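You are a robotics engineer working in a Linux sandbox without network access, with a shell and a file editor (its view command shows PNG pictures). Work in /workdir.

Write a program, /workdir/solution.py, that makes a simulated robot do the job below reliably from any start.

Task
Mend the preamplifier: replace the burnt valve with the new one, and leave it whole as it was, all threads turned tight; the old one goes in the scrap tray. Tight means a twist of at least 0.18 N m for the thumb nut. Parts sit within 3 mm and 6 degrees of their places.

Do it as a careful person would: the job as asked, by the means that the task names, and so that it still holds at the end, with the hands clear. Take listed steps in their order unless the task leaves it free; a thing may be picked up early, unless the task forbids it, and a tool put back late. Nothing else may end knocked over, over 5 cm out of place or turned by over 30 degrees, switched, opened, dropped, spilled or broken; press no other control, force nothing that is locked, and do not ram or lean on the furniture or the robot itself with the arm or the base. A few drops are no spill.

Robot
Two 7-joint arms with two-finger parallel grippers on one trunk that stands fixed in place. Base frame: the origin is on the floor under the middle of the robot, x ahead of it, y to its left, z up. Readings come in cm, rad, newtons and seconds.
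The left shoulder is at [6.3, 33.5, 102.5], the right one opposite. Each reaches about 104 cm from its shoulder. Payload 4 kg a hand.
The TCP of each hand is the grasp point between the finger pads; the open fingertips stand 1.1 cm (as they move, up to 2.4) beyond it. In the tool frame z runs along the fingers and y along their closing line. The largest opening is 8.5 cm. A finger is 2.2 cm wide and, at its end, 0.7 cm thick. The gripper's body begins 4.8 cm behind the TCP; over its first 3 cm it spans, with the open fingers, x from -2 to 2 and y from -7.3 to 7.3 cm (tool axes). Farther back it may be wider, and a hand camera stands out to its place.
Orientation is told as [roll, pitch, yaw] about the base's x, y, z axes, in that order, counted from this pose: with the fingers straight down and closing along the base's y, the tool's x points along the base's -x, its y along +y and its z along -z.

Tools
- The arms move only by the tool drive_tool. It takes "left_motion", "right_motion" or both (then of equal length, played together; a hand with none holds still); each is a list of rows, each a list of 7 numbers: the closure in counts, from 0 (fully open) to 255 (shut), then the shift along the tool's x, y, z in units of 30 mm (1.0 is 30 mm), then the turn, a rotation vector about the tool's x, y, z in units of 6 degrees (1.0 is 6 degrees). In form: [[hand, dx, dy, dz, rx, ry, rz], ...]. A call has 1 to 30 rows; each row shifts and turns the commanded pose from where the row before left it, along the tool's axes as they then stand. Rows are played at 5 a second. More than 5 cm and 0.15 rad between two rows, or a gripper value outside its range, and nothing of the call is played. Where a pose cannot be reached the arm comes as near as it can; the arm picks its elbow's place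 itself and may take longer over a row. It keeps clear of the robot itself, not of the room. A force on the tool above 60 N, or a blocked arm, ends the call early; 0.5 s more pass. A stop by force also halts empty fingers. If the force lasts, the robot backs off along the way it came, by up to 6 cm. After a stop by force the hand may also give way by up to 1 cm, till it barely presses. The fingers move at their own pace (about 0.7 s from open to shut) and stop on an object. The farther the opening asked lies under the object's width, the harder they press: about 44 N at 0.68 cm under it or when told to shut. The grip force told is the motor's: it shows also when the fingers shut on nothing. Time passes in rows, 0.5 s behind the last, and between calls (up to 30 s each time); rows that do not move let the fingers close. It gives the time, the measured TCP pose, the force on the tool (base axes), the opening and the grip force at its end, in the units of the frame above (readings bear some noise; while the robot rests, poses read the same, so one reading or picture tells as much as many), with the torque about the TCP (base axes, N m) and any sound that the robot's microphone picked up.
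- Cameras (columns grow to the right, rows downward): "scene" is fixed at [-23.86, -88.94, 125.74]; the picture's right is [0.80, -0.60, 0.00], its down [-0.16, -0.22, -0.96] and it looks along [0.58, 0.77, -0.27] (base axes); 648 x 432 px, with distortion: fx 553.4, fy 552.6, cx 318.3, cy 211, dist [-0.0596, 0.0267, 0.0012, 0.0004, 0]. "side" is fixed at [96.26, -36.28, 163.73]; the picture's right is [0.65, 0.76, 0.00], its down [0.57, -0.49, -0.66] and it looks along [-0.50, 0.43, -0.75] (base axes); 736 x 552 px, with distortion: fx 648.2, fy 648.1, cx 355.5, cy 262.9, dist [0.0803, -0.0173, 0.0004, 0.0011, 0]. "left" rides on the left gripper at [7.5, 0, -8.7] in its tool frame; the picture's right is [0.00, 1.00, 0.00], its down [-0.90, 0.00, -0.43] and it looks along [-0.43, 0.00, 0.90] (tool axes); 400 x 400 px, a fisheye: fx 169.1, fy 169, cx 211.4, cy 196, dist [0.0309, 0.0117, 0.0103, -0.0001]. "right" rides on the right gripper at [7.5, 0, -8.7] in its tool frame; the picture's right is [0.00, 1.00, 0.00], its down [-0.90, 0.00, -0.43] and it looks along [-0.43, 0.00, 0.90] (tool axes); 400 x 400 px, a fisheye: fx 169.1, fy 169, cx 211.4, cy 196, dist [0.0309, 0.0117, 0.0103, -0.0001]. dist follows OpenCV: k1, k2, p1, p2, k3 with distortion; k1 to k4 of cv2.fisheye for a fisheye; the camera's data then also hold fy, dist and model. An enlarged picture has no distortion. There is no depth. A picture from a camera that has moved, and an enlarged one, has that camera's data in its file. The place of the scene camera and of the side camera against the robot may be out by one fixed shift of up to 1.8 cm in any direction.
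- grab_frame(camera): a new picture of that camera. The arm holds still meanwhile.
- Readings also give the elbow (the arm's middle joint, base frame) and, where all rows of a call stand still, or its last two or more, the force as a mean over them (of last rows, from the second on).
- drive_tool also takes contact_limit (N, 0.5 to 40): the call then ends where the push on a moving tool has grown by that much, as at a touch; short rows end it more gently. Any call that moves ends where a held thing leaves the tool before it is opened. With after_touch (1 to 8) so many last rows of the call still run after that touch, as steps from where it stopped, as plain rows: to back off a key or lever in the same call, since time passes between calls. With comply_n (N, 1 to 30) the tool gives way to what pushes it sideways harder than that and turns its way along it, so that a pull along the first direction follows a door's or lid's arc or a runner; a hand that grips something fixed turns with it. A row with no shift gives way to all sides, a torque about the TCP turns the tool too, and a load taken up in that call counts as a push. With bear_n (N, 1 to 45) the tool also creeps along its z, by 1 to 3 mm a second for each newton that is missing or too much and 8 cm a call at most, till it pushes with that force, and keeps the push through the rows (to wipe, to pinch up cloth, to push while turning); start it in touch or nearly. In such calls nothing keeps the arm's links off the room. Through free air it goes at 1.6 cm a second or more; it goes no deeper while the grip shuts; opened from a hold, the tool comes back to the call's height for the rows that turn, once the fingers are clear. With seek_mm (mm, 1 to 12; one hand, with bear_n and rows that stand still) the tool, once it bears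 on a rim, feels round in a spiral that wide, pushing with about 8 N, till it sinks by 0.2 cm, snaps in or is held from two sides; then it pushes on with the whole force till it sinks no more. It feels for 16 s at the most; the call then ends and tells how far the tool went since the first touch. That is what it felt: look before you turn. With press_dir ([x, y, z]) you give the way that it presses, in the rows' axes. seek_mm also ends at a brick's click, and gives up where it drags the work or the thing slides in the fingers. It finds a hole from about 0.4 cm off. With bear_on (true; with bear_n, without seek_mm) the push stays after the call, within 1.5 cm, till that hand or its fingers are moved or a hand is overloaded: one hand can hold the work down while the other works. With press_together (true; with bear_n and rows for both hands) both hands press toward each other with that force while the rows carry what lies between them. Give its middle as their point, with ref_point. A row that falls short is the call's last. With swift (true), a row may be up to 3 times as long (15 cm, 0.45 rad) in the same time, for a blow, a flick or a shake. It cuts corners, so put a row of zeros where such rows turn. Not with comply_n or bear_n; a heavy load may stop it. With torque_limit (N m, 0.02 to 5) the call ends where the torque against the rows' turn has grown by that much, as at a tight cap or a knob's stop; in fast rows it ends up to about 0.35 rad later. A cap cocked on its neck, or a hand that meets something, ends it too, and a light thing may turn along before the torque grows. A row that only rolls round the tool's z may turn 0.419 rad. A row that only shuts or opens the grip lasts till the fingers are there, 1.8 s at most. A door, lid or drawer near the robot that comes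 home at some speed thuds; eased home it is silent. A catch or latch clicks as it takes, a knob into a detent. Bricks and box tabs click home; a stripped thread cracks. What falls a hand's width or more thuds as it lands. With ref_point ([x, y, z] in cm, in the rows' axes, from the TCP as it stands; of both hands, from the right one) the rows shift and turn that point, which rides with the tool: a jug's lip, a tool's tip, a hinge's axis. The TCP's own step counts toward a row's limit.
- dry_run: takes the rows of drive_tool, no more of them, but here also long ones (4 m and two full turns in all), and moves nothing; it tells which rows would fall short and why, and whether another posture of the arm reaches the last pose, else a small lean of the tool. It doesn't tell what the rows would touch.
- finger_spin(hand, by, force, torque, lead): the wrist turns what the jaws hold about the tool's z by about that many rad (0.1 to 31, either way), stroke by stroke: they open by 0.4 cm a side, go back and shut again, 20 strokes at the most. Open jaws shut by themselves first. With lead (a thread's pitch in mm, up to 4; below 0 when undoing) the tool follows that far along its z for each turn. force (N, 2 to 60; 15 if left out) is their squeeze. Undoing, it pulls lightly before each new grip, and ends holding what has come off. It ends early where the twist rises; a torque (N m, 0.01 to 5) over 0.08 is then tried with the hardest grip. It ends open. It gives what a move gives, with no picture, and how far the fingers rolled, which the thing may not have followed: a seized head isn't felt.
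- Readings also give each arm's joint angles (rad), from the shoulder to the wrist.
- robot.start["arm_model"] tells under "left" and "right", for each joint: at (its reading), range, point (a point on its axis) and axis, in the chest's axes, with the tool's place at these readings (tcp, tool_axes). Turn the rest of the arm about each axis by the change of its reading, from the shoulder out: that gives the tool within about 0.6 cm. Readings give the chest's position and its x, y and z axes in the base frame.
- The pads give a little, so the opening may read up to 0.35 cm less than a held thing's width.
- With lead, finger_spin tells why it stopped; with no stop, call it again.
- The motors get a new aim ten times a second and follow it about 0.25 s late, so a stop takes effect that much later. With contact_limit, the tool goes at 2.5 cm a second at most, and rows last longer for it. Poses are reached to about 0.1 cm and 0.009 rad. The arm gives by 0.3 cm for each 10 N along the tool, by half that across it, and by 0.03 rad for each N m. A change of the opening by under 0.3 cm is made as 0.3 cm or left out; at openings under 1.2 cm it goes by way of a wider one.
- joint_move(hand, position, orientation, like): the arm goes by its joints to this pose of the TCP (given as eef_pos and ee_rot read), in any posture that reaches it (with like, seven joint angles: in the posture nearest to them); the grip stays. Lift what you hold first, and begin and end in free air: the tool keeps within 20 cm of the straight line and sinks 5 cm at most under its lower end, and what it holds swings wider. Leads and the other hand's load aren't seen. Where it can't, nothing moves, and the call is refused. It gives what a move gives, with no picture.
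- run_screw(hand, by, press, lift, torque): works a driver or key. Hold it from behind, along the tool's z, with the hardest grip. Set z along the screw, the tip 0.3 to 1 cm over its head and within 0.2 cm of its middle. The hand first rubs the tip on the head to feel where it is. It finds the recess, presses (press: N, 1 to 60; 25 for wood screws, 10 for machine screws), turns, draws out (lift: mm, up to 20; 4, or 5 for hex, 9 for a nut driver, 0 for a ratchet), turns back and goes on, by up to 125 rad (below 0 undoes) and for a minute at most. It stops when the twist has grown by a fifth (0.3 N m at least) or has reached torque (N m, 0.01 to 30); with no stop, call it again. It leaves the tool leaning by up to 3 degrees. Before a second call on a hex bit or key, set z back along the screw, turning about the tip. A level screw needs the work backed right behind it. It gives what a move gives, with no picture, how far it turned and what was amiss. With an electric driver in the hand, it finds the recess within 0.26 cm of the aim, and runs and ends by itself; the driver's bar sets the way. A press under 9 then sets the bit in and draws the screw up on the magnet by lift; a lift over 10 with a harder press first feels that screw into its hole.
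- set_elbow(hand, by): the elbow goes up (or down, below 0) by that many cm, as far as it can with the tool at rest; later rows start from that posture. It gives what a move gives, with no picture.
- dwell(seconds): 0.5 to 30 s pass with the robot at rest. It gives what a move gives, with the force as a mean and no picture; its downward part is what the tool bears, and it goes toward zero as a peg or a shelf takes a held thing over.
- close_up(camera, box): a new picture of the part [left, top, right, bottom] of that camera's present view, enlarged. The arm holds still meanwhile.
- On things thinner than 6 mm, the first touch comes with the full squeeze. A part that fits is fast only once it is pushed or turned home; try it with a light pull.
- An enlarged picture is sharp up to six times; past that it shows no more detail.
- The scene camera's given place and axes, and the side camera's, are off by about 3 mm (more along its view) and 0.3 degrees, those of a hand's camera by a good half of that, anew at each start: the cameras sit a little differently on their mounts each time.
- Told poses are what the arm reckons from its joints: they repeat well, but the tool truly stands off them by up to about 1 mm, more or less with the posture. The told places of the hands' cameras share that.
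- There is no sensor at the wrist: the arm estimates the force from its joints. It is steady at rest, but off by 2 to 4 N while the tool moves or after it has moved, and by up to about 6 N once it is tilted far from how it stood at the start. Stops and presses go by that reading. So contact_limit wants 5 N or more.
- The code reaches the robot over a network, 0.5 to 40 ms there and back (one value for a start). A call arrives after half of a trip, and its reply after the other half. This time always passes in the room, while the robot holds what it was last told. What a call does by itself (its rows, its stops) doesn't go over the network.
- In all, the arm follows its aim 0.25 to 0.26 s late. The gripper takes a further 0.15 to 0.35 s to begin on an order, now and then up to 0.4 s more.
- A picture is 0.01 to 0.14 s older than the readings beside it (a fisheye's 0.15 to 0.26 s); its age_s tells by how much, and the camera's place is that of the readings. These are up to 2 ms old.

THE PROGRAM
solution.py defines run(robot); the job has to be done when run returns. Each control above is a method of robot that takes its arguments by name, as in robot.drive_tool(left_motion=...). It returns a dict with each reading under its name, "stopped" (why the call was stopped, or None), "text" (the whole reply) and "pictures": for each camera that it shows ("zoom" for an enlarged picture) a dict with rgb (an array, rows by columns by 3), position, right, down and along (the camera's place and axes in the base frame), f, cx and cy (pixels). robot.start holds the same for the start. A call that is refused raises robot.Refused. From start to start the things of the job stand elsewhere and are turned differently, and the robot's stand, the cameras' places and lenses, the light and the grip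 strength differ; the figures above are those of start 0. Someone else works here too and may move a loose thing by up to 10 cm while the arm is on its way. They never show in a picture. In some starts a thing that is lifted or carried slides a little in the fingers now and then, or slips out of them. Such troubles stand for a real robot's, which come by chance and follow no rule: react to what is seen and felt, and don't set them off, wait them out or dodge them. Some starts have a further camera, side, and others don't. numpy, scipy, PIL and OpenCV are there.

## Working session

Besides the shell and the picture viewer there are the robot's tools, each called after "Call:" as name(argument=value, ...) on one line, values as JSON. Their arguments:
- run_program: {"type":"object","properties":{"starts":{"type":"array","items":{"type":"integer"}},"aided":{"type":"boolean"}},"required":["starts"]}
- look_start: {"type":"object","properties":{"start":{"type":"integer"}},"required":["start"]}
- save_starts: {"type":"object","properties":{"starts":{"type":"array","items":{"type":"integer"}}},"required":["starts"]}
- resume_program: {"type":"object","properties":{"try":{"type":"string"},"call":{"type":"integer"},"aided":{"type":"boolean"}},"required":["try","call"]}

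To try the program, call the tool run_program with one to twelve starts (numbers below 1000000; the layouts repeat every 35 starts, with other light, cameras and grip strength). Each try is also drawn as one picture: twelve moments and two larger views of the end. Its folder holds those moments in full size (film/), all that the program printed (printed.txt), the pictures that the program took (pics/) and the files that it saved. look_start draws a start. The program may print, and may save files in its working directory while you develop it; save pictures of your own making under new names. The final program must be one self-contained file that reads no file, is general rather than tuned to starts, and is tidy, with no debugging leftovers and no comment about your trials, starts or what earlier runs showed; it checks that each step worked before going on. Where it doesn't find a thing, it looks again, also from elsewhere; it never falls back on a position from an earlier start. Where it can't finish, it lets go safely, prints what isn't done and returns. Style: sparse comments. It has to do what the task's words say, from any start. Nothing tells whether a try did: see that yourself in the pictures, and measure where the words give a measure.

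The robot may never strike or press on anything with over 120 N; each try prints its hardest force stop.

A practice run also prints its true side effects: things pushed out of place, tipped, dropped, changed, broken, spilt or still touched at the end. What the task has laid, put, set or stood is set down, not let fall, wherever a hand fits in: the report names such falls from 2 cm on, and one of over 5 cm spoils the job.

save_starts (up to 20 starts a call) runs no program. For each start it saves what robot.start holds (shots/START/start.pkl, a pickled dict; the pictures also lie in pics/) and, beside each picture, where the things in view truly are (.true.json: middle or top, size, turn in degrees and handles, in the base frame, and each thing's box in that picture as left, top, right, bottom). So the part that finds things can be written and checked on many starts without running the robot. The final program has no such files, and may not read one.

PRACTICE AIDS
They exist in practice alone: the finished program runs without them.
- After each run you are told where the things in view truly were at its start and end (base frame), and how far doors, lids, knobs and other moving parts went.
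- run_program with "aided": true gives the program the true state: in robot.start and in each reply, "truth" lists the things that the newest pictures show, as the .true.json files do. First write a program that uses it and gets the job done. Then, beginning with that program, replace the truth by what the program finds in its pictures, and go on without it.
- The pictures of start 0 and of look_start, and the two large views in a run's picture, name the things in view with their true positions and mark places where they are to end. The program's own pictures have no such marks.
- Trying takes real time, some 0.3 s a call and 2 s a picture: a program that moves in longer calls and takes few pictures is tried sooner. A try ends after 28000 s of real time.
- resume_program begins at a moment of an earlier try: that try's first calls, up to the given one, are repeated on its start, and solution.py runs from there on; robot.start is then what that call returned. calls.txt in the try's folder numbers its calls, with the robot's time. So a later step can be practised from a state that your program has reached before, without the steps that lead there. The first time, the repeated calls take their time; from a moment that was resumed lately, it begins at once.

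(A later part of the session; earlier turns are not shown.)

Call:
run_program(starts=[703,709,730,1,2,5,8,13,17,22,26,31], aided=true)

```text
start 703: the program ran to its end; ended at 1707 s after 779 calls; force stops 0; side effects: none; picture: runs/041_start703/film.png
truly, at the start (base frame, cm): preamplifier chassis middle [57.0, -46.5, 84.1], turned -135.0 degrees; valve cage middle [55.6, -45.2, 85.4], turned -135.0 degrees; valve middle [58.8, -42.0, 85.0], turned -135.0 degrees; valve middle [55.6, -45.2, 85.0], turned -135.0 degrees; valve middle [47.9, -62.1, 80.9], turned -135.0 degrees; thumb nut middle [61.4, -39.3, 90.6], turned -135.0 degrees; thumb nut middle [49.9, -51.0, 90.6], turned -135.0 degrees; burnt valve middle [52.5, -48.4, 85.0], turned -135.0 degrees; scrap tray top [35.4, -63.4, 77.3], turned -135.0 degrees
truly, at the end (base frame, cm): preamplifier chassis middle [57.0, -46.5, 84.1], turned -135.0 degrees; valve cage middle [55.6, -45.3, 85.4], turned -135.0 degrees; valve middle [58.8, -42.0, 85.0], turned -135.0 degrees; valve middle [55.7, -45.2, 85.0], turned -135.0 degrees; valve middle [52.5, -48.4, 85.0], turned -134.0 degrees; thumb nut middle [61.4, -39.3, 90.6], turned -16.0 degrees; thumb nut middle [49.9, -51.0, 90.6], turned -155.0 degrees; burnt valve middle [35.7, -63.2, 78.8], turned 66.0 degrees; scrap tray top [35.4, -63.4, 77.3], turned -135.0 degrees; preamplifier service board middle [57.0, -46.5, 77.1], turned -135.0 degrees; cassette deck stop button middle [67.9, -58.7, 82.6], slid to -0.0 (shut 0.0, open 0.2); cassette deck forward button middle [70.7, -55.8, 82.6], slid to -0.0 (shut 0.0, open 0.2); cassette deck dub button middle [65.1, -61.5, 82.6], slid to -0.0 (shut 0.0, open 0.2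); cassette deck play button middle [73.5, -53.0, 82.6], slid to -0.0 (shut 0.0, open 0.2); cassette deck rewind button middle [76.4, -50.2, 82.6], slid to -0.0 (shut 0.0, open 0.2); cassette deck input knob middle [61.2, -67.5, 83.1], turned to 162.0 degrees (shut 0.0, open 270.0)
truly, parts that move: cassette deck stop button slides from 0 (shut) to 2 (open) mm: -0 at the start, -0 to -0 on the way, -0 at the end; cassette deck forward button slides from 0 (shut) to 2 (open) mm: -0 at the start, -0 to -0 on the way, -0 at the end; cassette deck dub button slides from 0 (shut) to 2 (open) mm: -0 at the start, -0 to -0 on the way, -0 at the end; cassette deck play button slides from 0 (shut) to 2 (open) mm: -0 at the start, -0 to -0 on the way, -0 at the end; cassette deck rewind button slides from 0 (shut) to 2 (open) mm: -0 at the start, -0 to -0 on the way, -0 at the end; cassette deck input knob turns from 0 (shut) to 270 (open) degrees: 162 at the start, 162 to 162 on the way, 162 at the end; cassette deck power switch turns from 0 (shut) to 50 (open) degrees: 0 at the start, 0 to 0 on the way, 0 at the end; cable tester test button slides from 0 (shut) to 2 (open) mm: -0 at the start, -0 to -0 on the way, -0 at the end
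calls 780 real 1991 began 18:58:06

start 709: the program ran to its end; ended at 1667 s after 771 calls; force stops 0; side effects: none; picture: runs/041_start709/film.png
truly, at the start (base frame, cm): preamplifier chassis middle [61.0, 3.4, 84.1], turned -88.0 degrees; valve cage middle [59.1, 3.3, 85.4], turned -88.0 degrees; valve middle [58.9, 7.8, 85.0], turned -88.0 degrees; valve middle [59.1, 3.3, 85.0], turned -88.0 degrees; valve middle [66.2, -14.0, 80.9], turned -88.0 degrees; thumb nut middle [58.8, 11.5, 90.6], turned -88.0 degrees; thumb nut middle [59.4, -4.9, 90.6], turned -88.0 degrees; burnt valve middle [59.3, -1.2, 85.0], turned -88.0 degrees; scrap tray top [58.5, -24.0, 77.3], turned -88.0 degrees; scrap tray middle [58.5, -24.0, 78.4], turned -88.0 degrees; preamplifier service board middle [61.0, 3.4, 77.1], turned -88.0 degrees
truly, at the end (base frame, cm): preamplifier chassis middle [61.0, 3.3, 84.1], turned -88.0 degrees; valve cage middle [59.1, 3.4, 85.4], turned -88.0 degrees; valve middle [58.9, 7.8, 85.0], turned -88.0 degrees; valve middle [59.1, 3.3, 85.0], turned -88.0 degrees; valve middle [59.2, -1.2, 85.0], turned -88.0 degrees; thumb nut middle [58.8, 11.5, 90.6], turned -89.0 degrees; thumb nut middle [59.4, -4.9, 90.6], turned 89.0 degrees; burnt valve middle [58.3, -23.7, 78.8], turned 167.0 degrees; scrap tray top [58.5, -24.0, 77.3], turned -88.0 degrees; preamplifier leaflet middle [61.9, 63.0, 89.3], turned -89.0 degrees; scrap tray middle [58.5, -24.0, 78.4], turned -88.0 degrees
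truly, parts that move: cassette deck forward button slides from 0 (shut) to 2 (open) mm: -0 at the start, -0 to -0 on the way, -0 at the end; cassette deck play button slides from 0 (shut) to 2 (open) mm: -0 at the start, -0 to -0 on the way, -0 at the end; cassette deck stop button slides from 0 (shut) to 2 (open) mm: -0 at the start, -0 to -0 on the way, -0 at the end; cassette deck rewind button slides from 0 (shut) to 2 (open) mm: -0 at the start, -0 to -0 on the way, -0 at the end; cassette deck dub button slides from 0 (shut) to 2 (open) mm: -0 at the start, -0 to -0 on the way, -0 at the end; cassette deck input knob turns from 0 (shut) to 270 (open) degrees: 162 at the start, 162 to 162 on the way, 162 at the end; cassette deck power switch turns from 0 (shut) to 50 (open) degrees: 0 at the start, 0 to 0 on the way, 0 at the end; cable tester test button slides from 0 (shut) to 2 (open) mm: -0 at the start, -0 to -0 on the way, -0 at the end
calls 772 real 1929 began 18:58:05

start 730: the program ran to its end; ended at 1677 s after 747 calls; force stops 0; side effects: valve cage on the floor; picture: runs/041_start730/film.png
truly, at the start (base frame, cm): preamplifier chassis middle [61.3, 4.2, 84.1], turned -93.0 degrees; valve cage middle [59.4, 4.3, 85.4], turned -93.0 degrees; valve middle [59.6, 8.8, 85.0], turned -93.0 degrees; valve middle [59.4, 4.3, 85.0], turned -93.0 degrees; valve middle [65.0, -13.5, 80.9], turned -93.0 degrees; thumb nut middle [59.8, 12.5, 90.6], turned -93.0 degrees; thumb nut middle [59.0, -3.9, 90.6], turned -93.0 degrees; burnt valve middle [59.2, -0.2, 85.0], turned -93.0 degrees; scrap tray top [56.6, -22.8, 77.3], turned -93.0 degrees; scrap tray middle [56.6, -22.8, 78.4], turned -93.0 degrees; preamplifier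 service board middle [61.3, 4.2, 77.1], turned -93.0 degrees
truly, at the end (base frame, cm): preamplifier chassis middle [61.3, 4.2, 84.1], turned -92.0 degrees; clamp bar middle [59.4, 4.3, 89.0], turned -93.0 degrees; valve cage middle [16.8, 19.6, 3.2], turned -41.0 degrees; valve middle [59.6, 8.8, 85.0], turned -92.0 degrees; valve middle [59.4, 4.3, 85.0], turned -92.0 degrees; valve middle [65.0, -13.5, 80.9], turned -93.0 degrees; thumb nut middle [63.4, 23.8, 77.7], turned -137.0 degrees; thumb nut middle [54.2, -12.5, 77.7], turned 167.0 degrees; burnt valve middle [59.2, -0.2, 85.0], turned -92.0 degrees; scrap tray top [56.6, -22.8, 77.3], turned -93.0 degrees; preamplifier leaflet middle [61.7, 67.0, 89.3], turned -97.0 degrees; cassette deck power switch middle [80.9, 26.0, 83.5], turned to 0.0 degrees (shut 0.0, open 50.0); cable tester test button middle [79.2, 44.5, 80.7], slid to -0.0 (shut 0.0, open 0.2); scrap tray middle [56.6, -22.8, 78.4], turned -93.0 degrees; cassette deck rewind button middle [79.5, 18.5, 82.6], slid to -0.0 (shut 0.0, open 0.2); preamplifier service board middle [61.3, 4.2, 77.1], turned -93.0 degrees
truly, parts that move: cassette deck stop button slides from 0 (shut) to 2 (open) mm: -0 at the start, -0 to -0 on the way, -0 at the end; cassette deck forward button slides from 0 (shut) to 2 (open) mm: -0 at the start, -0 to -0 on the way, -0 at the end; cassette deck dub button slides from 0 (shut) to 2 (open) mm: -0 at the start, -0 to -0 on the way, -0 at the end; cassette deck play button slides from 0 (shut) to 2 (open) mm: -0 at the start, -0 to -0 on the way, -0 at the end; cassette deck rewind button slides from 0 (shut) to 2 (open) mm: -0 at the start, -0 to -0 on the way, -0 at the end; cassette deck input knob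 turns from 0 (shut) to 270 (open) degrees: 162 at the start, 162 to 162 on the way, 162 at the end; disc writer write button slides from 0 (shut) to 2 (open) mm: -0 at the start, -0 to -0 on the way, -0 at the end; cassette deck power switch turns from 0 (shut) to 50 (open) degrees: 0 at the start, 0 to 0 on the way, 0 at the end
3.4, -43.3, -73.6], 96)
Trouble CAGE #510 [] ([-13.4, -43.3, -73.6], 96)
Trouble CAGE #524 [] ([-13.3, -43.2, -73.6], 96)
Trouble CAGE #538 [] ([-13.3, -43.2, -73.6], 96)
Trouble CAGE #554 [] ([-13.3, -43.2, -73.6], 96)
Trouble CAGE #568 [] ([-13.3, -43.2, -73.6], 96)
Trouble CAGE #582 [] ([-13.3, -43.2, -73.6], 96)
Trouble: the cage was not found.
Trouble CAGE #600 [] ([-13.3, -43.2, -73.6], 96)
Trouble CAGE #614 [] ([-13.3, -43.2, -73.7], 96)
Trouble CAGE #628 [] ([-13.3, -43.2, -73.7], 96)
Trouble CAGE #642 [] ([-13.3, -43.2, -73.7], 96)
Trouble CAGE #656 [] ([-13.3, -43.2, -73.7], 96)
Trouble CAGE #672 [] ([-13.3, -43.2, -73.7], 96)
Trouble CAGE #686 [] ([-13.3, -43.2, -73.7], 96)
Trouble CAGE #700 [] ([-13.3, -43.2, -73.7], 96)
Trouble: the cage was not found.
Trouble CAGE #718 [] ([-13.3, -43.2, -73.7], 96)
Trouble CAGE #732 [] ([-13.3, -43.2, -73.7], 96)
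Trouble CAGE #746 [] ([-13.3, -43.2, -73.7], 96)
Traceback (most recent call last):
  File "solution.py", line 1673, in run
    try: _run(rec)
         ~~~~^^^^^
  File "solution.py", line 1515, in run
    while steps and job.persist(*steps[0][1:]):
                    ~~~~~~~~~~~^^^^^^^^^^^^^^^
  File "solution.py", line 1480, in persist
    self.recover()
    ~~~~~~~~~~~~^^
  File "solution.py", line 1471, in recover
    self.hunt(self.missing)
    ~~~~~~~~~^^^^^^^^^^^^^^
  File "solution.py", line 1050, in hunt
    self.camera_over(arm, self.viewpoint(arm, spot * (1, 1, 0), self.amp[2, 3] + 20, turned), spot)
    ~~~~~~~~~~~~~~~~^^^^^^^^^^^^^^^^^^^^^^^^^^^^^^^^^^^^^^^^^^^^^^^^^^^^^^^^^^^^^^^^^^^^^^^^^^^^^^^
  File "solution.py", line 879, in camera_over
    self.travel(arm, arm.within_reach(T, 72))
    ~~~~~~~~~~~^^^^^^^^^^^^^^^^^^^^^^^^^^^^^^
  File "solution.py", line 864, in travel
    arm.go(self.raised(T))
    ~~~~~~^^^^^^^^^^^^^^^^
  File "solution.py", line 538, in go
    stopped = self.drive(self.rows(T, step or (2.0 if self.load else 3.5)))['stopped']
              ~~~~~~~~~~^^^^^^^^^^^^^^^^^^^^^^^^^^^^^^^^^^^^^^^^^^^^^^^^^^^
  File "solution.py", line 525, in drive
    reply = self.call('drive_tool', **{f'{self.side}_motion': rows[first:first + 30]}, **options)
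  File "solution.py", line 476, in call
    reply = getattr(self.robot, control)(**arguments)
  File "solution.py", line 1566, in call
    if _time.time() > _LIMIT: raise SystemError('dev time limit')
                              ^^^^^^^^^^^^^^^^^^^^^^^^^^^^^^^^^^^
SystemError: dev time limit

calls 747 real 3203 began 18:58:38

start 1: the program ran to its end; ended at 1094 s after 565 calls; force stops 0; side effects: none; picture: runs/041_start1/film.png
truly, at the start (base frame, cm): preamplifier chassis middle [61.4, -1.4, 84.1], turned -91.0 degrees; valve cage middle [59.5, -1.4, 85.4], turned -91.0 degrees; valve middle [59.6, 3.1, 85.0], turned -91.0 degrees; valve middle [59.5, -1.4, 85.0], turned -91.0 degrees; valve middle [65.5, -19.0, 80.9], turned -91.0 degrees; thumb nut middle [59.7, 6.8, 90.6], turned -91.0 degrees; thumb nut middle [59.3, -9.6, 90.6], turned -91.0 degrees; burnt valve middle [59.4, -5.9, 85.0], turned -91.0 degrees; scrap tray top [57.3, -28.5, 77.3], turned -91.0 degrees; scrap tray middle [57.3, -28.5, 78.4], turned -91.0 degrees; preamplifier service board middle [61.4, -1.4, 77.1], turned -91.0 degrees
truly, at the end (base frame, cm): preamplifier chassis middle [61.4, -1.4, 84.1], turned -91.0 degrees; clamp bar middle [59.5, -1.4, 89.0], turned -91.0 degrees; valve cage middle [55.3, 22.6, 81.4], turned -92.0 degrees; valve middle [59.6, 3.1, 85.0], turned -91.0 degrees; valve middle [59.5, -1.4, 85.0], turned -91.0 degrees; valve middle [65.5, -19.0, 80.9], turned -91.0 degrees; thumb nut middle [61.3, 18.1, 77.7], turned -83.0 degrees; thumb nut middle [54.8, -18.0, 77.7], turned 62.0 degrees; burnt valve middle [59.4, -5.9, 85.0], turned -91.0 degrees; scrap tray top [57.3, -28.5, 77.3], turned -91.0 degrees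; preamplifier leaflet middle [62.8, 59.0, 89.3], turned -94.0 degrees; scrap tray middle [57.3, -28.5, 78.4], turned -91.0 degrees
truly, parts that move: cassette deck dub button slides from 0 (shut) to 2 (open) mm: -0 at the start, -0 to -0 on the way, -0 at the end; cassette deck stop button slides from 0 (shut) to 2 (open) mm: -0 at the start, -0 to -0 on the way, -0 at the end; cassette deck input knob turns from 0 (shut) to 270 (open) degrees: 162 at the start, 162 to 162 on the way, 162 at the end; cassette deck forward button slides from 0 (shut) to 2 (open) mm: -0 at the start, -0 to -0 on the way, -0 at the end; cassette deck play button slides from 0 (shut) to 2 (open) mm: -0 at the start, -0 to -0 on the way, -0 at the end; cassette deck rewind button slides from 0 (shut) to 2 (open) mm: -0 at the start, -0 to -0 on the way, -0 at the end; cassette deck power switch turns from 0 (shut) to 50 (open) degrees: 0 at the start, 0 to 0 on the way, 0 at the end; battery drawer slides from 0 (shut) to 336 (open) mm: 0 at the start, 0 to 0 on the way, 0 at the end
Trouble INJECTED cage at [ 0.   0.  15.6]
Trouble: the cage left the fingers.
Trouble CAGE #244 ['[0.05, -0.2, 8.41] y0.20 t-0.2,-0.1'] ([0.1, -0.1, 8.5], 0)
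Trouble INJECTED cage at [ 0.1  0.  15.5]
Trouble: the cage left the fingers.
Trouble CAGE #289 ['[-0.07, -0.21, 8.42] y0.55 t-0.5,0.2'] ([-0.1, -0.1, 8.5], 0)
Trouble INJECTED cage at [-0.1  0.1 24.9]
Trouble: the cage left the fingers.
Trouble CAGE #334 ['[0.05, -0.21, 8.4] y-0.63 t-0.3,0.2'] ([0.0, -0.1, 8.5], 0)
calls 563 real 1229 began 18:59:18

start 2: the program ran to its end; ended at 1750 s after 841 calls; force stops 0; side effects: valve cage on the floor; picture: runs/041_start2/film.png
truly, at the start (base frame, cm): preamplifier chassis middle [61.9, 13.9, 84.1], turned -92.0 degrees; valve cage middle [60.0, 14.0, 85.4], turned -92.0 degrees; valve middle [60.1, 18.5, 85.0], turned -92.0 degrees; valve middle [60.0, 14.0, 85.0], turned -92.0 degrees; valve middle [65.7, -3.8, 80.9], turned -92.0 degrees; thumb nut middle [60.3, 22.2, 90.6], turned -92.0 degrees; thumb nut middle [59.6, 5.8, 90.6], turned -92.0 degrees; burnt valve middle [59.8, 9.5, 85.0], turned -92.0 degrees; scrap tray top [57.3, -13.1, 77.3], turned -92.0 degrees; scrap tray middle [57.3, -13.1, 78.4], turned -92.0 degrees; preamplifier service board middle [61.9, 13.9, 77.1], turned -92.0 degrees
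truly, at the end (base frame, cm): preamplifier chassis middle [61.9, 13.9, 84.1], turned -92.0 degrees; clamp bar middle [60.0, 14.0, 89.0], turned -92.0 degrees; valve cage middle [10.2, 31.6, 4.5], turned 13.0 degrees; valve middle [60.1, 18.5, 85.0], turned -92.0 degrees; valve middle [60.0, 14.0, 85.0], turned -92.0 degrees; valve middle [65.7, -3.8, 80.9], turned -92.0 degrees; thumb nut middle [62.1, 33.4, 77.7], turned 149.0 degrees; thumb nut middle [54.9, -2.9, 77.7], turned -124.0 degrees; burnt valve middle [59.8, 9.5, 85.0], turned -92.0 degrees; scrap tray top [57.3, -13.1, 77.3], turned -92.0 degrees; cable tester test button middle [79.2, 49.5, 80.7], slid to -0.0 (shut 0.0, open 0.2); cassette deck power switch middle [80.9, 31.0, 83.5], turned to 0.0 degrees (shut 0.0, open 50.0); preamplifier leaflet middle [63.0, 73.8, 89.3], turned -94.0 degrees; cassette deck rewind button middle [79.5, 23.5, 82.6], slid to -0.0 (shut 0.0, open 0.2); preamplifier service board middle [61.9, 13.9, 77.1], turned -92.0 degrees; cassette deck play button middle [79.5, 19.5, 82.6], slid to -0.0 (shut 0.0, open 0.2)
truly, parts that move: drum sampler erase button slides from 0 (shut) to 2 (open) mm: -0 at the start, -0 to -0 on the way, -0 at the end; cassette deck forward button slides from 0 (shut) to 2 (open) mm: -0 at the start, -0 to -0 on the way, -0 at the end; cassette deck stop button slides from 0 (shut) to 2 (open) mm: -0 at the start, -0 to -0 on the way, -0 at the end; cassette deck play button slides from 0 (shut) to 2 (open) mm: -0 at the start, -0 to -0 on the way, -0 at the end; cassette deck dub button slides from 0 (shut) to 2 (open) mm: -0 at the start, -0 to -0 on the way, -0 at the end; cassette deck rewind button slides from 0 (shut) to 2 (open)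 mm: -0 at the start, -0 to -0 on the way, -0 at the end; cassette deck input knob turns from 0 (shut) to 270 (open) degrees: 162 at the start, 162 to 162 on the way, 162 at the end; disc writer write button slides from 0 (shut) to 2 (open) mm: -0 at the start, -0 to -0 on the way, -0 at the end
und.
Trouble CAGE #600 [] ([-15.5, -50.4, -72.4], 0)
Trouble CAGE #614 [] ([-15.5, -50.4, -72.4], 0)
Trouble CAGE #628 [] ([-15.5, -50.4, -72.4], 0)
Trouble CAGE #642 [] ([-15.5, -50.4, -72.4], 0)
Trouble CAGE #656 ['[0.73, 0.1, 7.4] y-0.28 t1.7,-12.1'] ([-15.5, -50.4, -72.4], 0)
Trouble CAGE #674 [] ([-15.5, -50.4, -72.4], 0)
Trouble CAGE #688 [] ([-15.5, -50.4, -72.4], 0)
Trouble CAGE #702 [] ([-15.5, -50.4, -72.4], 0)
Trouble: the cage was not found.
Trouble CAGE #720 [] ([-15.5, -50.4, -72.4], 0)
Trouble CAGE #734 [] ([-15.5, -50.4, -72.4], 0)
Trouble CAGE #748 [] ([-15.5, -50.4, -72.4], 0)
Trouble CAGE #762 [] ([-15.5, -50.4, -72.4], 0)
Trouble CAGE #776 [] ([-15.5, -50.4, -72.4], 0)
Trouble CAGE #793 [] ([-15.5, -50.4, -72.4], 0)
Trouble CAGE #807 [] ([-15.5, -50.4, -72.4], 0)
Trouble CAGE #821 [] ([-15.5, -50.4, -72.4], 0)
Trouble: the cage was not found.
Trouble CAGE #839 [] ([-15.5, -50.4, -72.4], 0)
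Traceback (most recent call last):
  File "solution.py", line 1673, in run
    try: _run(rec)
         ~~~~^^^^^
  File "solution.py", line 1515, in run
    while steps and job.persist(*steps[0][1:]):
                    ~~~~~~~~~~~^^^^^^^^^^^^^^^
  File "solution.py", line 1480, in persist
    self.recover()
    ~~~~~~~~~~~~^^
  File "solution.py", line 1471, in recover
    self.hunt(self.missing)
    ~~~~~~~~~^^^^^^^^^^^^^^
  File "solution.py", line 1050, in hunt
    self.camera_over(arm, self.viewpoint(arm, spot * (1, 1, 0), self.amp[2, 3] + 20, turned), spot)
    ~~~~~~~~~~~~~~~~^^^^^^^^^^^^^^^^^^^^^^^^^^^^^^^^^^^^^^^^^^^^^^^^^^^^^^^^^^^^^^^^^^^^^^^^^^^^^^^
  File "solution.py", line 879, in camera_over
    self.travel(arm, arm.within_reach(T, 72))
    ~~~~~~~~~~~^^^^^^^^^^^^^^^^^^^^^^^^^^^^^^
  File "solution.py", line 864, in travel
    arm.go(self.raised(T))
    ~~~~~~^^^^^^^^^^^^^^^^
  File "solution.py", line 538, in go
    stopped = self.drive(self.rows(T, step or (2.0 if self.load else 3.5)))['stopped']
              ~~~~~~~~~~^^^^^^^^^^^^^^^^^^^^^^^^^^^^^^^^^^^^^^^^^^^^^^^^^^^
  File "solution.py", line 525, in drive
    reply = self.call('drive_tool', **{f'{self.side}_motion': rows[first:first + 30]}, **options)
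  File "solution.py", line 476, in call
    reply = getattr(self.robot, control)(**arguments)
  File "solution.py", line 1566, in call
    if _time.time() > _LIMIT: raise SystemError('dev time limit')
                              ^^^^^^^^^^^^^^^^^^^^^^^^^^^^^^^^^^^
SystemError: dev time limit

calls 840 real 3161 began 18:59:19

start 5: the program ran to its end; ended at 1826 s after 965 calls; force stops 0; side effects: none; picture: runs/041_start5/film.png
truly, at the start (base frame, cm): preamplifier chassis middle [66.2, 11.1, 84.1], turned -88.0 degrees; valve cage middle [64.3, 11.1, 85.4], turned -88.0 degrees; valve middle [64.1, 15.6, 85.0], turned -88.0 degrees; valve middle [64.3, 11.1, 85.0], turned -88.0 degrees; valve middle [71.4, -6.2, 80.9], turned -88.0 degrees; thumb nut middle [63.9, 19.3, 90.6], turned -88.0 degrees; thumb nut middle [64.6, 2.9, 90.6], turned -88.0 degrees; burnt valve middle [64.5, 6.6, 85.0], turned -88.0 degrees; scrap tray top [63.8, -16.2, 77.3], turned -88.0 degrees
truly, at the end (base frame, cm): preamplifier chassis middle [66.2, 11.1, 84.1], turned -88.0 degrees; clamp bar middle [64.3, 11.0, 89.1], turned -88.0 degrees; valve cage middle [63.8, 24.2, 87.4], turned -144.0 degrees; valve middle [64.1, 15.6, 85.0], turned -88.0 degrees; valve middle [64.3, 11.1, 85.0], turned -88.0 degrees; valve middle [71.4, -6.2, 80.9], turned -88.0 degrees; thumb nut middle [64.7, 30.5, 77.7], turned -61.0 degrees; thumb nut middle [60.4, -6.2, 77.7], turned -135.0 degrees; burnt valve middle [64.4, 6.6, 85.0], turned -88.0 degrees; scrap tray top [63.8, -16.2, 77.3], turned -88.0 degrees
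truly, parts that move: cassette deck forward button slides from 0 (shut) to 2 (open) mm: -0 at the start, -0 to -0 on the way, -0 at the end; cassette deck play button slides from 0 (shut) to 2 (open) mm: -0 at the start, -0 to -0 on the way, -0 at the end; cassette deck stop button slides from 0 (shut) to 2 (open) mm: -0 at the start, -0 to -0 on the way, -0 at the end; cassette deck rewind button slides from 0 (shut) to 2 (open) mm: -0 at the start, -0 to -0 on the way, -0 at the end; cassette deck dub button slides from 0 (shut) to 2 (open) mm: -0 at the start, -0 to -0 on the way, -0 at the end; cassette deck power switch turns from 0 (shut) to 50 (open) degrees: 0 at the start, 0 to 0 on the way, 0 at the end; cassette deck input knob turns from 0 (shut) to 270 (open) degrees: 162 at the start, 162 to 162 on the way, 162 at the end; disc writer write button slides from 0 (shut) to 2 (open) mm: -0 at the start, -0 to -0 on the way, -0 at the end
Trouble INJECTED cage at [-14.7  -2.9  24.8]
Trouble: the cage left the fingers.
Trouble CAGE #414 ['[-7.79, 4.87, 10.67] y0.60 t10.1,-2.3'] ([-13.0, -0.5, 10.5], 74)
Trouble CAGE #429 [] ([-13.0, -0.5, 10.5], 74)
Trouble CAGE #443 [] ([-13.0, -0.5, 10.5], 74)
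Trouble CAGE #457 ['[-4.81, 5.02, 11.08] y0.06 t1.2,-1.1'] ([-13.0, -0.5, 10.5], 74)
Trouble: the fingers missed the cage.
Trouble: the fingers missed the cage.
Trouble: the fingers missed the cage.
Trouble: the cage is not where it was.
Trouble CAGE #598 [] ([-13.2, 0.1, 10.5], 73)
Trouble CAGE #612 [] ([-13.2, 0.1, 10.5], 73)
Trouble CAGE #627 [] ([-13.2, 0.1, 10.5], 73)
Trouble CAGE #641 [] ([-13.2, 0.1, 10.5], 73)
Trouble CAGE #655 ['[0.56, -0.58, 7.41] y-0.31 t2.3,-4.1'] ([-13.2, 0.1, 10.5], 73)
Trouble CAGE #673 [] ([-13.2, 0.1, 10.5], 73)
Trouble CAGE #687 [] ([-13.2, 0.1, 10.5], 73)
Trouble CAGE #702 [] ([-13.2, 0.1, 10.5], 73)
Trouble: the cage was not found.
Trouble CAGE #726 [] ([-13.2, 0.1, 10.5], 73)
Trouble CAGE #740 [] ([-13.2, 0.1, 10.5], 73)
Trouble CAGE #755 ['[-14.95, -1.45, 9.31] y-62.99 t1.8,35.2'] ([-13.2, 0.1, 10.5], 73)
Trouble CAGE #771 [] ([-13.2, 0.1, 10.5], 73)
Trouble CAGE #785 [] ([-13.2, 0.1, 10.5], 73)
Trouble CAGE #802 [] ([-13.2, 0.1, 10.5], 73)
Trouble CAGE #816 [] ([-13.2, 0.1, 10.5], 73)
Trouble CAGE #830 [] ([-13.2, 0.1, 10.5], 73)
Trouble: the cage was not found.
Trouble CAGE #856 [] ([-13.2, 0.1, 10.5], 73)
Trouble CAGE #870 [] ([-13.2, 0.1, 10.5], 73)
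Trouble CAGE #885 ['[-13.13, -0.17, 11.07] y-55.17 t-22.0,20.9'] ([-13.2, 0.1, 10.5], 73)
Trouble CAGE #900 ['[-4.37, 5.87, 13.99] y0.74 t0.6,11.0'] ([-13.2, 0.1, 10.5], 73)
Trouble CAGE #916 ['[-0.83, -0.94, 7.66] y-0.91 t-1.7,1.6'] ([-13.2, 0.1, 10.5], 73)
Trouble CAGE #934 [] ([-13.2, 0.1, 10.5], 73)
Trouble CAGE #948 [] ([-13.2, 0.1, 10.5], 73)
Trouble CAGE #962 [] ([-13.2, 0.1, 10.5], 73)
Trouble: the cage was not found.
Not done: loop off
calls 965 real 3022 began 18:59:16

start 8: the program ran to its end; ended at 1817 s after 885 calls; force stops 0; side effects: valve cage on the floor; picture: runs/041_start8/film.png
truly, at the start (base frame, cm): preamplifier chassis middle [62.6, 1.2, 84.1], turned -91.0 degrees; valve cage middle [60.7, 1.3, 85.4], turned -91.0 degrees; valve middle [60.8, 5.8, 85.0], turned -91.0 degrees; valve middle [60.7, 1.3, 85.0], turned -91.0 degrees; valve middle [66.7, -16.4, 80.9], turned -91.0 degrees; thumb nut middle [60.9, 9.5, 90.6], turned -91.0 degrees; thumb nut middle [60.5, -6.9, 90.6], turned -91.0 degrees; burnt valve middle [60.6, -3.2, 85.0], turned -91.0 degrees; scrap tray top [58.5, -25.9, 77.3], turned -91.0 degrees; scrap tray middle [58.5, -25.9, 78.4], turned -91.0 degrees; preamplifier service board middle [62.6, 1.2, 77.1], turned -91.0 degrees; cassette deck rewind button middle [79.5, 13.5, 82.6], slid to -0.0 (shut 0.0, open 0.2); cassette deck play button middle [79.5, 9.5, 82.6], slid to -0.0 (shut 0.0, open 0.2)
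truly, at the end (base frame, cm): preamplifier chassis middle [62.6, 1.2, 84.1], turned -91.0 degrees; clamp bar middle [60.7, 1.3, 89.0], turned -91.0 degrees; valve cage middle [18.6, 40.8, 2.8], turned 10.0 degrees; valve middle [60.8, 5.8, 85.0], turned -91.0 degrees; valve middle [60.7, 1.3, 85.0], turned -91.0 degrees; valve middle [66.7, -16.4, 80.9], turned -91.0 degrees; thumb nut middle [68.3, 20.0, 77.7], turned 1.0 degrees; thumb nut middle [55.9, -15.8, 77.7], turned 96.0 degrees; burnt valve middle [60.6, -3.2, 85.0], turned -91.0 degrees; scrap tray top [58.5, -25.9, 77.3], turned -91.0 degrees; scrap tray middle [58.5, -25.9, 78.4], turned -91.0 degrees; disc writer write button middle [78.0, -23.7, 80.2], slid to -0.0 (shut 0.0, open 0.2); cassette deck input knob middle [81.0, -9.5, 83.1], turned to 162.0 degrees (shut 0.0, open 270.0); preamplifier service board middle [62.6, 1.2, 77.1], turned -91.0 degrees; cassette deck dub button middle [79.5, -2.5, 82.6], slid to -0.0 (shut 0.0, open 0.2); disc writer verify button middle [78.0, -35.3, 80.2], slid to -0.0 (shut 0.0, open 0.2)
truly, parts that move: cassette deck rewind button slides from 0 (shut) to 2 (open) mm: -0 at the start, -0 to -0 on the way, -0 at the end; cassette deck play button slides from 0 (shut) to 2 (open) mm: -0 at the start, -0 to -0 on the way, -0 at the end; cassette deck forward button slides from 0 (shut) to 2 (open) mm: -0 at the start, -0 to -0 on the way, -0 at the end; cassette deck stop button slides from 0 (shut) to 2 (open) mm: -0 at the start, -0 to -0 on the way, -0 at the end; cassette deck dub button slides from 0 (shut) to 2 (open) mm: -0 at the start, -0 to -0 on the way, -0 at the end; cassette deck power switch turns from 0 (shut) to 50 (open) degrees: 0 at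 the start, 0 to 0 on the way, 0 at the end; cassette deck input knob turns from 0 (shut) to 270 (open) degrees: 162 at the start, 162 to 162 on the way, 162 at the end; cable tester test button slides from 0 (shut) to 2 (open) mm: -0 at the start, -0 to -0 on the way, -0 at the end
 #647 [] ([-38.5, -43.1, -74.2], 90)
Trouble CAGE #661 [] ([-38.5, -43.1, -74.2], 90)
Trouble: the cage was not found.
Trouble CAGE #679 [] ([-38.5, -43.1, -74.2], 90)
Trouble CAGE #693 ['[-5.87, 4.38, 8.04] y0.79 t4.2,3.3'] ([-38.5, -43.1, -74.2], 90)
Trouble CAGE #708 [] ([-38.5, -43.1, -74.2], 90)
Trouble CAGE #722 [] ([-38.5, -43.1, -74.2], 90)
Trouble CAGE #736 [] ([-38.5, -43.1, -74.2], 90)
Trouble CAGE #752 [] ([-38.5, -43.1, -74.2], 90)
Trouble CAGE #766 [] ([-38.5, -43.1, -74.2], 90)
Trouble CAGE #780 [] ([-38.5, -43.1, -74.2], 90)
Trouble: the cage was not found.
Trouble CAGE #798 [] ([-38.5, -43.1, -74.2], 90)
Trouble CAGE #812 [] ([-38.5, -43.1, -74.2], 90)
Trouble CAGE #826 [] ([-38.5, -43.1, -74.2], 90)
Trouble CAGE #840 [] ([-38.5, -43.1, -74.2], 90)
Trouble CAGE #853 [] ([-38.5, -43.1, -74.2], 90)
Trouble CAGE #869 [] ([-38.5, -43.1, -74.2], 90)
Trouble CAGE #883 [] ([-38.5, -43.1, -74.2], 90)
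Traceback (most recent call last):
  File "solution.py", line 1673, in run
    try: _run(rec)
         ~~~~^^^^^
  File "solution.py", line 1515, in run
    while steps and job.persist(*steps[0][1:]):
                    ~~~~~~~~~~~^^^^^^^^^^^^^^^
  File "solution.py", line 1480, in persist
    self.recover()
    ~~~~~~~~~~~~^^
  File "solution.py", line 1471, in recover
    self.hunt(self.missing)
    ~~~~~~~~~^^^^^^^^^^^^^^
  File "solution.py", line 1050, in hunt
    self.camera_over(arm, self.viewpoint(arm, spot * (1, 1, 0), self.amp[2, 3] + 20, turned), spot)
    ~~~~~~~~~~~~~~~~^^^^^^^^^^^^^^^^^^^^^^^^^^^^^^^^^^^^^^^^^^^^^^^^^^^^^^^^^^^^^^^^^^^^^^^^^^^^^^^
  File "solution.py", line 879, in camera_over
    self.travel(arm, arm.within_reach(T, 72))
    ~~~~~~~~~~~^^^^^^^^^^^^^^^^^^^^^^^^^^^^^^
  File "solution.py", line 864, in travel
    arm.go(self.raised(T))
    ~~~~~~^^^^^^^^^^^^^^^^
  File "solution.py", line 538, in go
    stopped = self.drive(self.rows(T, step or (2.0 if self.load else 3.5)))['stopped']
              ~~~~~~~~~~^^^^^^^^^^^^^^^^^^^^^^^^^^^^^^^^^^^^^^^^^^^^^^^^^^^
  File "solution.py", line 525, in drive
    reply = self.call('drive_tool', **{f'{self.side}_motion': rows[first:first + 30]}, **options)
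  File "solution.py", line 476, in call
    reply = getattr(self.robot, control)(**arguments)
  File "solution.py", line 1566, in call
    if _time.time() > _LIMIT: raise SystemError('dev time limit')
                              ^^^^^^^^^^^^^^^^^^^^^^^^^^^^^^^^^^^
SystemError: dev time limit

calls 884 real 3169 began 18:59:17

start 13: the program ran to its end; ended at 1815 s after 897 calls; force stops 0; side effects: valve cage on the floor; picture: runs/041_start13/film.png
truly, at the start (base frame, cm): preamplifier chassis middle [51.0, 50.1, 84.1], turned -44.0 degrees; valve cage middle [49.7, 48.7, 85.4], turned -44.0 degrees; valve middle [46.5, 51.9, 85.0], turned -44.0 degrees; valve middle [49.7, 48.7, 85.0], turned -44.0 degrees; valve middle [66.7, 41.1, 80.9], turned -44.0 degrees; thumb nut middle [43.8, 54.4, 90.6], turned -44.0 degrees; thumb nut middle [55.6, 43.0, 90.6], turned -44.0 degrees; burnt valve middle [52.9, 45.6, 85.0], turned -44.0 degrees; scrap tray top [68.1, 28.6, 77.3], turned -44.0 degrees
truly, at the end (base frame, cm): preamplifier chassis middle [51.0, 50.1, 84.1], turned -44.0 degrees; clamp bar middle [49.8, 48.7, 89.0], turned -45.0 degrees; valve cage middle [-11.1, 31.8, 2.8], turned -166.0 degrees; valve middle [46.5, 51.9, 85.0], turned -44.0 degrees; valve middle [49.7, 48.7, 85.0], turned -44.0 degrees; valve middle [66.7, 41.1, 80.9], turned -44.0 degrees; thumb nut middle [36.4, 63.1, 77.7], turned -133.0 degrees; thumb nut middle [58.9, 33.7, 77.7], turned 134.0 degrees; burnt valve middle [52.9, 45.6, 85.0], turned -44.0 degrees; scrap tray top [68.1, 28.6, 77.3], turned -44.0 degrees; preamplifier service board middle [51.0, 50.1, 77.1], turned -44.0 degrees; cassette deck play button middle [56.6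, 70.0, 82.6], slid to -0.0 (shut 0.0, open 0.2); cassette deck forward button middle [59.4, 67.2, 82.6], slid to -0.0 (shut 0.0, open 0.2); cassette deck rewind button middle [53.7, 72.8, 82.6], slid to -0.0 (shut 0.0, open 0.2); cassette deck stop button middle [62.2, 64.3, 82.6], slid to -0.0 (shut 0.0, open 0.2); cassette deck dub button middle [65.1, 61.5, 82.6], slid to -0.0 (shut 0.0, open 0.2)
truly, parts that move: cassette deck dub button slides from 0 (shut) to 2 (open) mm: -0 at the start, -0 to -0 on the way, -0 at the end; cassette deck input knob turns from 0 (shut) to 270 (open) degrees: 162 at the start, 162 to 162 on the way, 162 at the end; cassette deck stop button slides from 0 (shut) to 2 (open) mm: -0 at the start, -0 to -0 on the way, -0 at the end; cassette deck forward button slides from 0 (shut) to 2 (open) mm: -0 at the start, -0 to -0 on the way, -0 at the end; cassette deck play button slides from 0 (shut) to 2 (open) mm: -0 at the start, -0 to -0 on the way, -0 at the end; cassette deck rewind button slides from 0 (shut) to 2 (open) mm: -0 at the start, -0 to -0 on the way, -0 at the end; cassette deck power switch turns from 0 (shut) to 50 (open) degrees: 0 at the start, 0 to 0 on the way, 0 at the end; battery drawer slides from 0 (shut) to 336 (open) mm: 0 at the start, 0 to 0 on the way, 0 at the end
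ouble CAGE #679 [] ([-31.8, -54.5, -74.1], 90)
Trouble CAGE #693 ['[-4.66, 4.78, 10.88] y-0.01 t-0.7,0.8'] ([-31.8, -54.5, -74.1], 90)
Trouble CAGE #708 [] ([-31.8, -54.5, -74.1], 90)
Trouble CAGE #722 [] ([-31.8, -54.5, -74.1], 90)
Trouble CAGE #736 [] ([-31.8, -54.5, -74.1], 90)
Trouble CAGE #750 [] ([-31.8, -54.5, -74.1], 90)
Trouble: the cage was not found.
Trouble CAGE #766 [] ([-31.8, -54.5, -74.1], 90)
Trouble CAGE #780 [] ([-31.8, -54.5, -74.1], 90)
Trouble CAGE #794 [] ([-31.8, -54.5, -74.1], 90)
Trouble CAGE #808 [] ([-31.8, -54.5, -74.1], 90)
Trouble CAGE #822 ['[1.95, 6.59, 14.34] y0.31 t2.4,0.0'] ([-31.8, -54.5, -74.1], 90)
Trouble CAGE #837 [] ([-31.8, -54.5, -74.1], 90)
Trouble CAGE #851 [] ([-31.8, -54.5, -74.1], 90)
Trouble CAGE #865 [] ([-31.8, -54.5, -74.1], 90)
Trouble: the cage was not found.
Trouble CAGE #881 [] ([-31.8, -54.5, -74.1], 90)
Trouble CAGE #895 [] ([-31.8, -54.5, -74.1], 90)
Traceback (most recent call last):
  File "solution.py", line 1673, in run
    try: _run(rec)
         ~~~~^^^^^
  File "solution.py", line 1515, in run
    while steps and job.persist(*steps[0][1:]):
                    ~~~~~~~~~~~^^^^^^^^^^^^^^^
  File "solution.py", line 1480, in persist
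    self.recover()
    ~~~~~~~~~~~~^^
  File "solution.py", line 1471, in recover
    self.hunt(self.missing)
    ~~~~~~~~~^^^^^^^^^^^^^^
  File "solution.py", line 1050, in hunt
    self.camera_over(arm, self.viewpoint(arm, spot * (1, 1, 0), self.amp[2, 3] + 20, turned), spot)
    ~~~~~~~~~~~~~~~~^^^^^^^^^^^^^^^^^^^^^^^^^^^^^^^^^^^^^^^^^^^^^^^^^^^^^^^^^^^^^^^^^^^^^^^^^^^^^^^
  File "solution.py", line 879, in camera_over
    self.travel(arm, arm.within_reach(T, 72))
    ~~~~~~~~~~~^^^^^^^^^^^^^^^^^^^^^^^^^^^^^^
  File "solution.py", line 864, in travel
    arm.go(self.raised(T))
    ~~~~~~^^^^^^^^^^^^^^^^
  File "solution.py", line 538, in go
    stopped = self.drive(self.rows(T, step or (2.0 if self.load else 3.5)))['stopped']
              ~~~~~~~~~~^^^^^^^^^^^^^^^^^^^^^^^^^^^^^^^^^^^^^^^^^^^^^^^^^^^
  File "solution.py", line 525, in drive
    reply = self.call('drive_tool', **{f'{self.side}_motion': rows[first:first + 30]}, **options)
  File "solution.py", line 476, in call
    reply = getattr(self.robot, control)(**arguments)
  File "solution.py", line 1566, in call
    if _time.time() > _LIMIT: raise SystemError('dev time limit')
                              ^^^^^^^^^^^^^^^^^^^^^^^^^^^^^^^^^^^
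SystemError: dev time limit

calls 896 real 3197 began 18:58:38

start 17: the program ran to its end; ended at 1771 s after 838 calls; force stops 0; side effects: valve cage on the floor; picture: runs/041_start17/film.png
truly, at the start (base frame, cm): preamplifier chassis middle [61.9, 14.2, 84.1], turned -92.0 degrees; valve cage middle [60.0, 14.3, 85.4], turned -92.0 degrees; valve middle [60.2, 18.8, 85.0], turned -92.0 degrees; valve middle [60.0, 14.3, 85.0], turned -92.0 degrees; valve middle [65.6, -3.5, 80.9], turned -92.0 degrees; thumb nut middle [60.3, 22.5, 90.6], turned -92.0 degrees; thumb nut middle [59.6, 6.1, 90.6], turned -92.0 degrees; burnt valve middle [59.8, 9.8, 85.0], turned -92.0 degrees; scrap tray top [57.2, -12.8, 77.3], turned -92.0 degrees; scrap tray middle [57.2, -12.8, 78.4], turned -92.0 degrees
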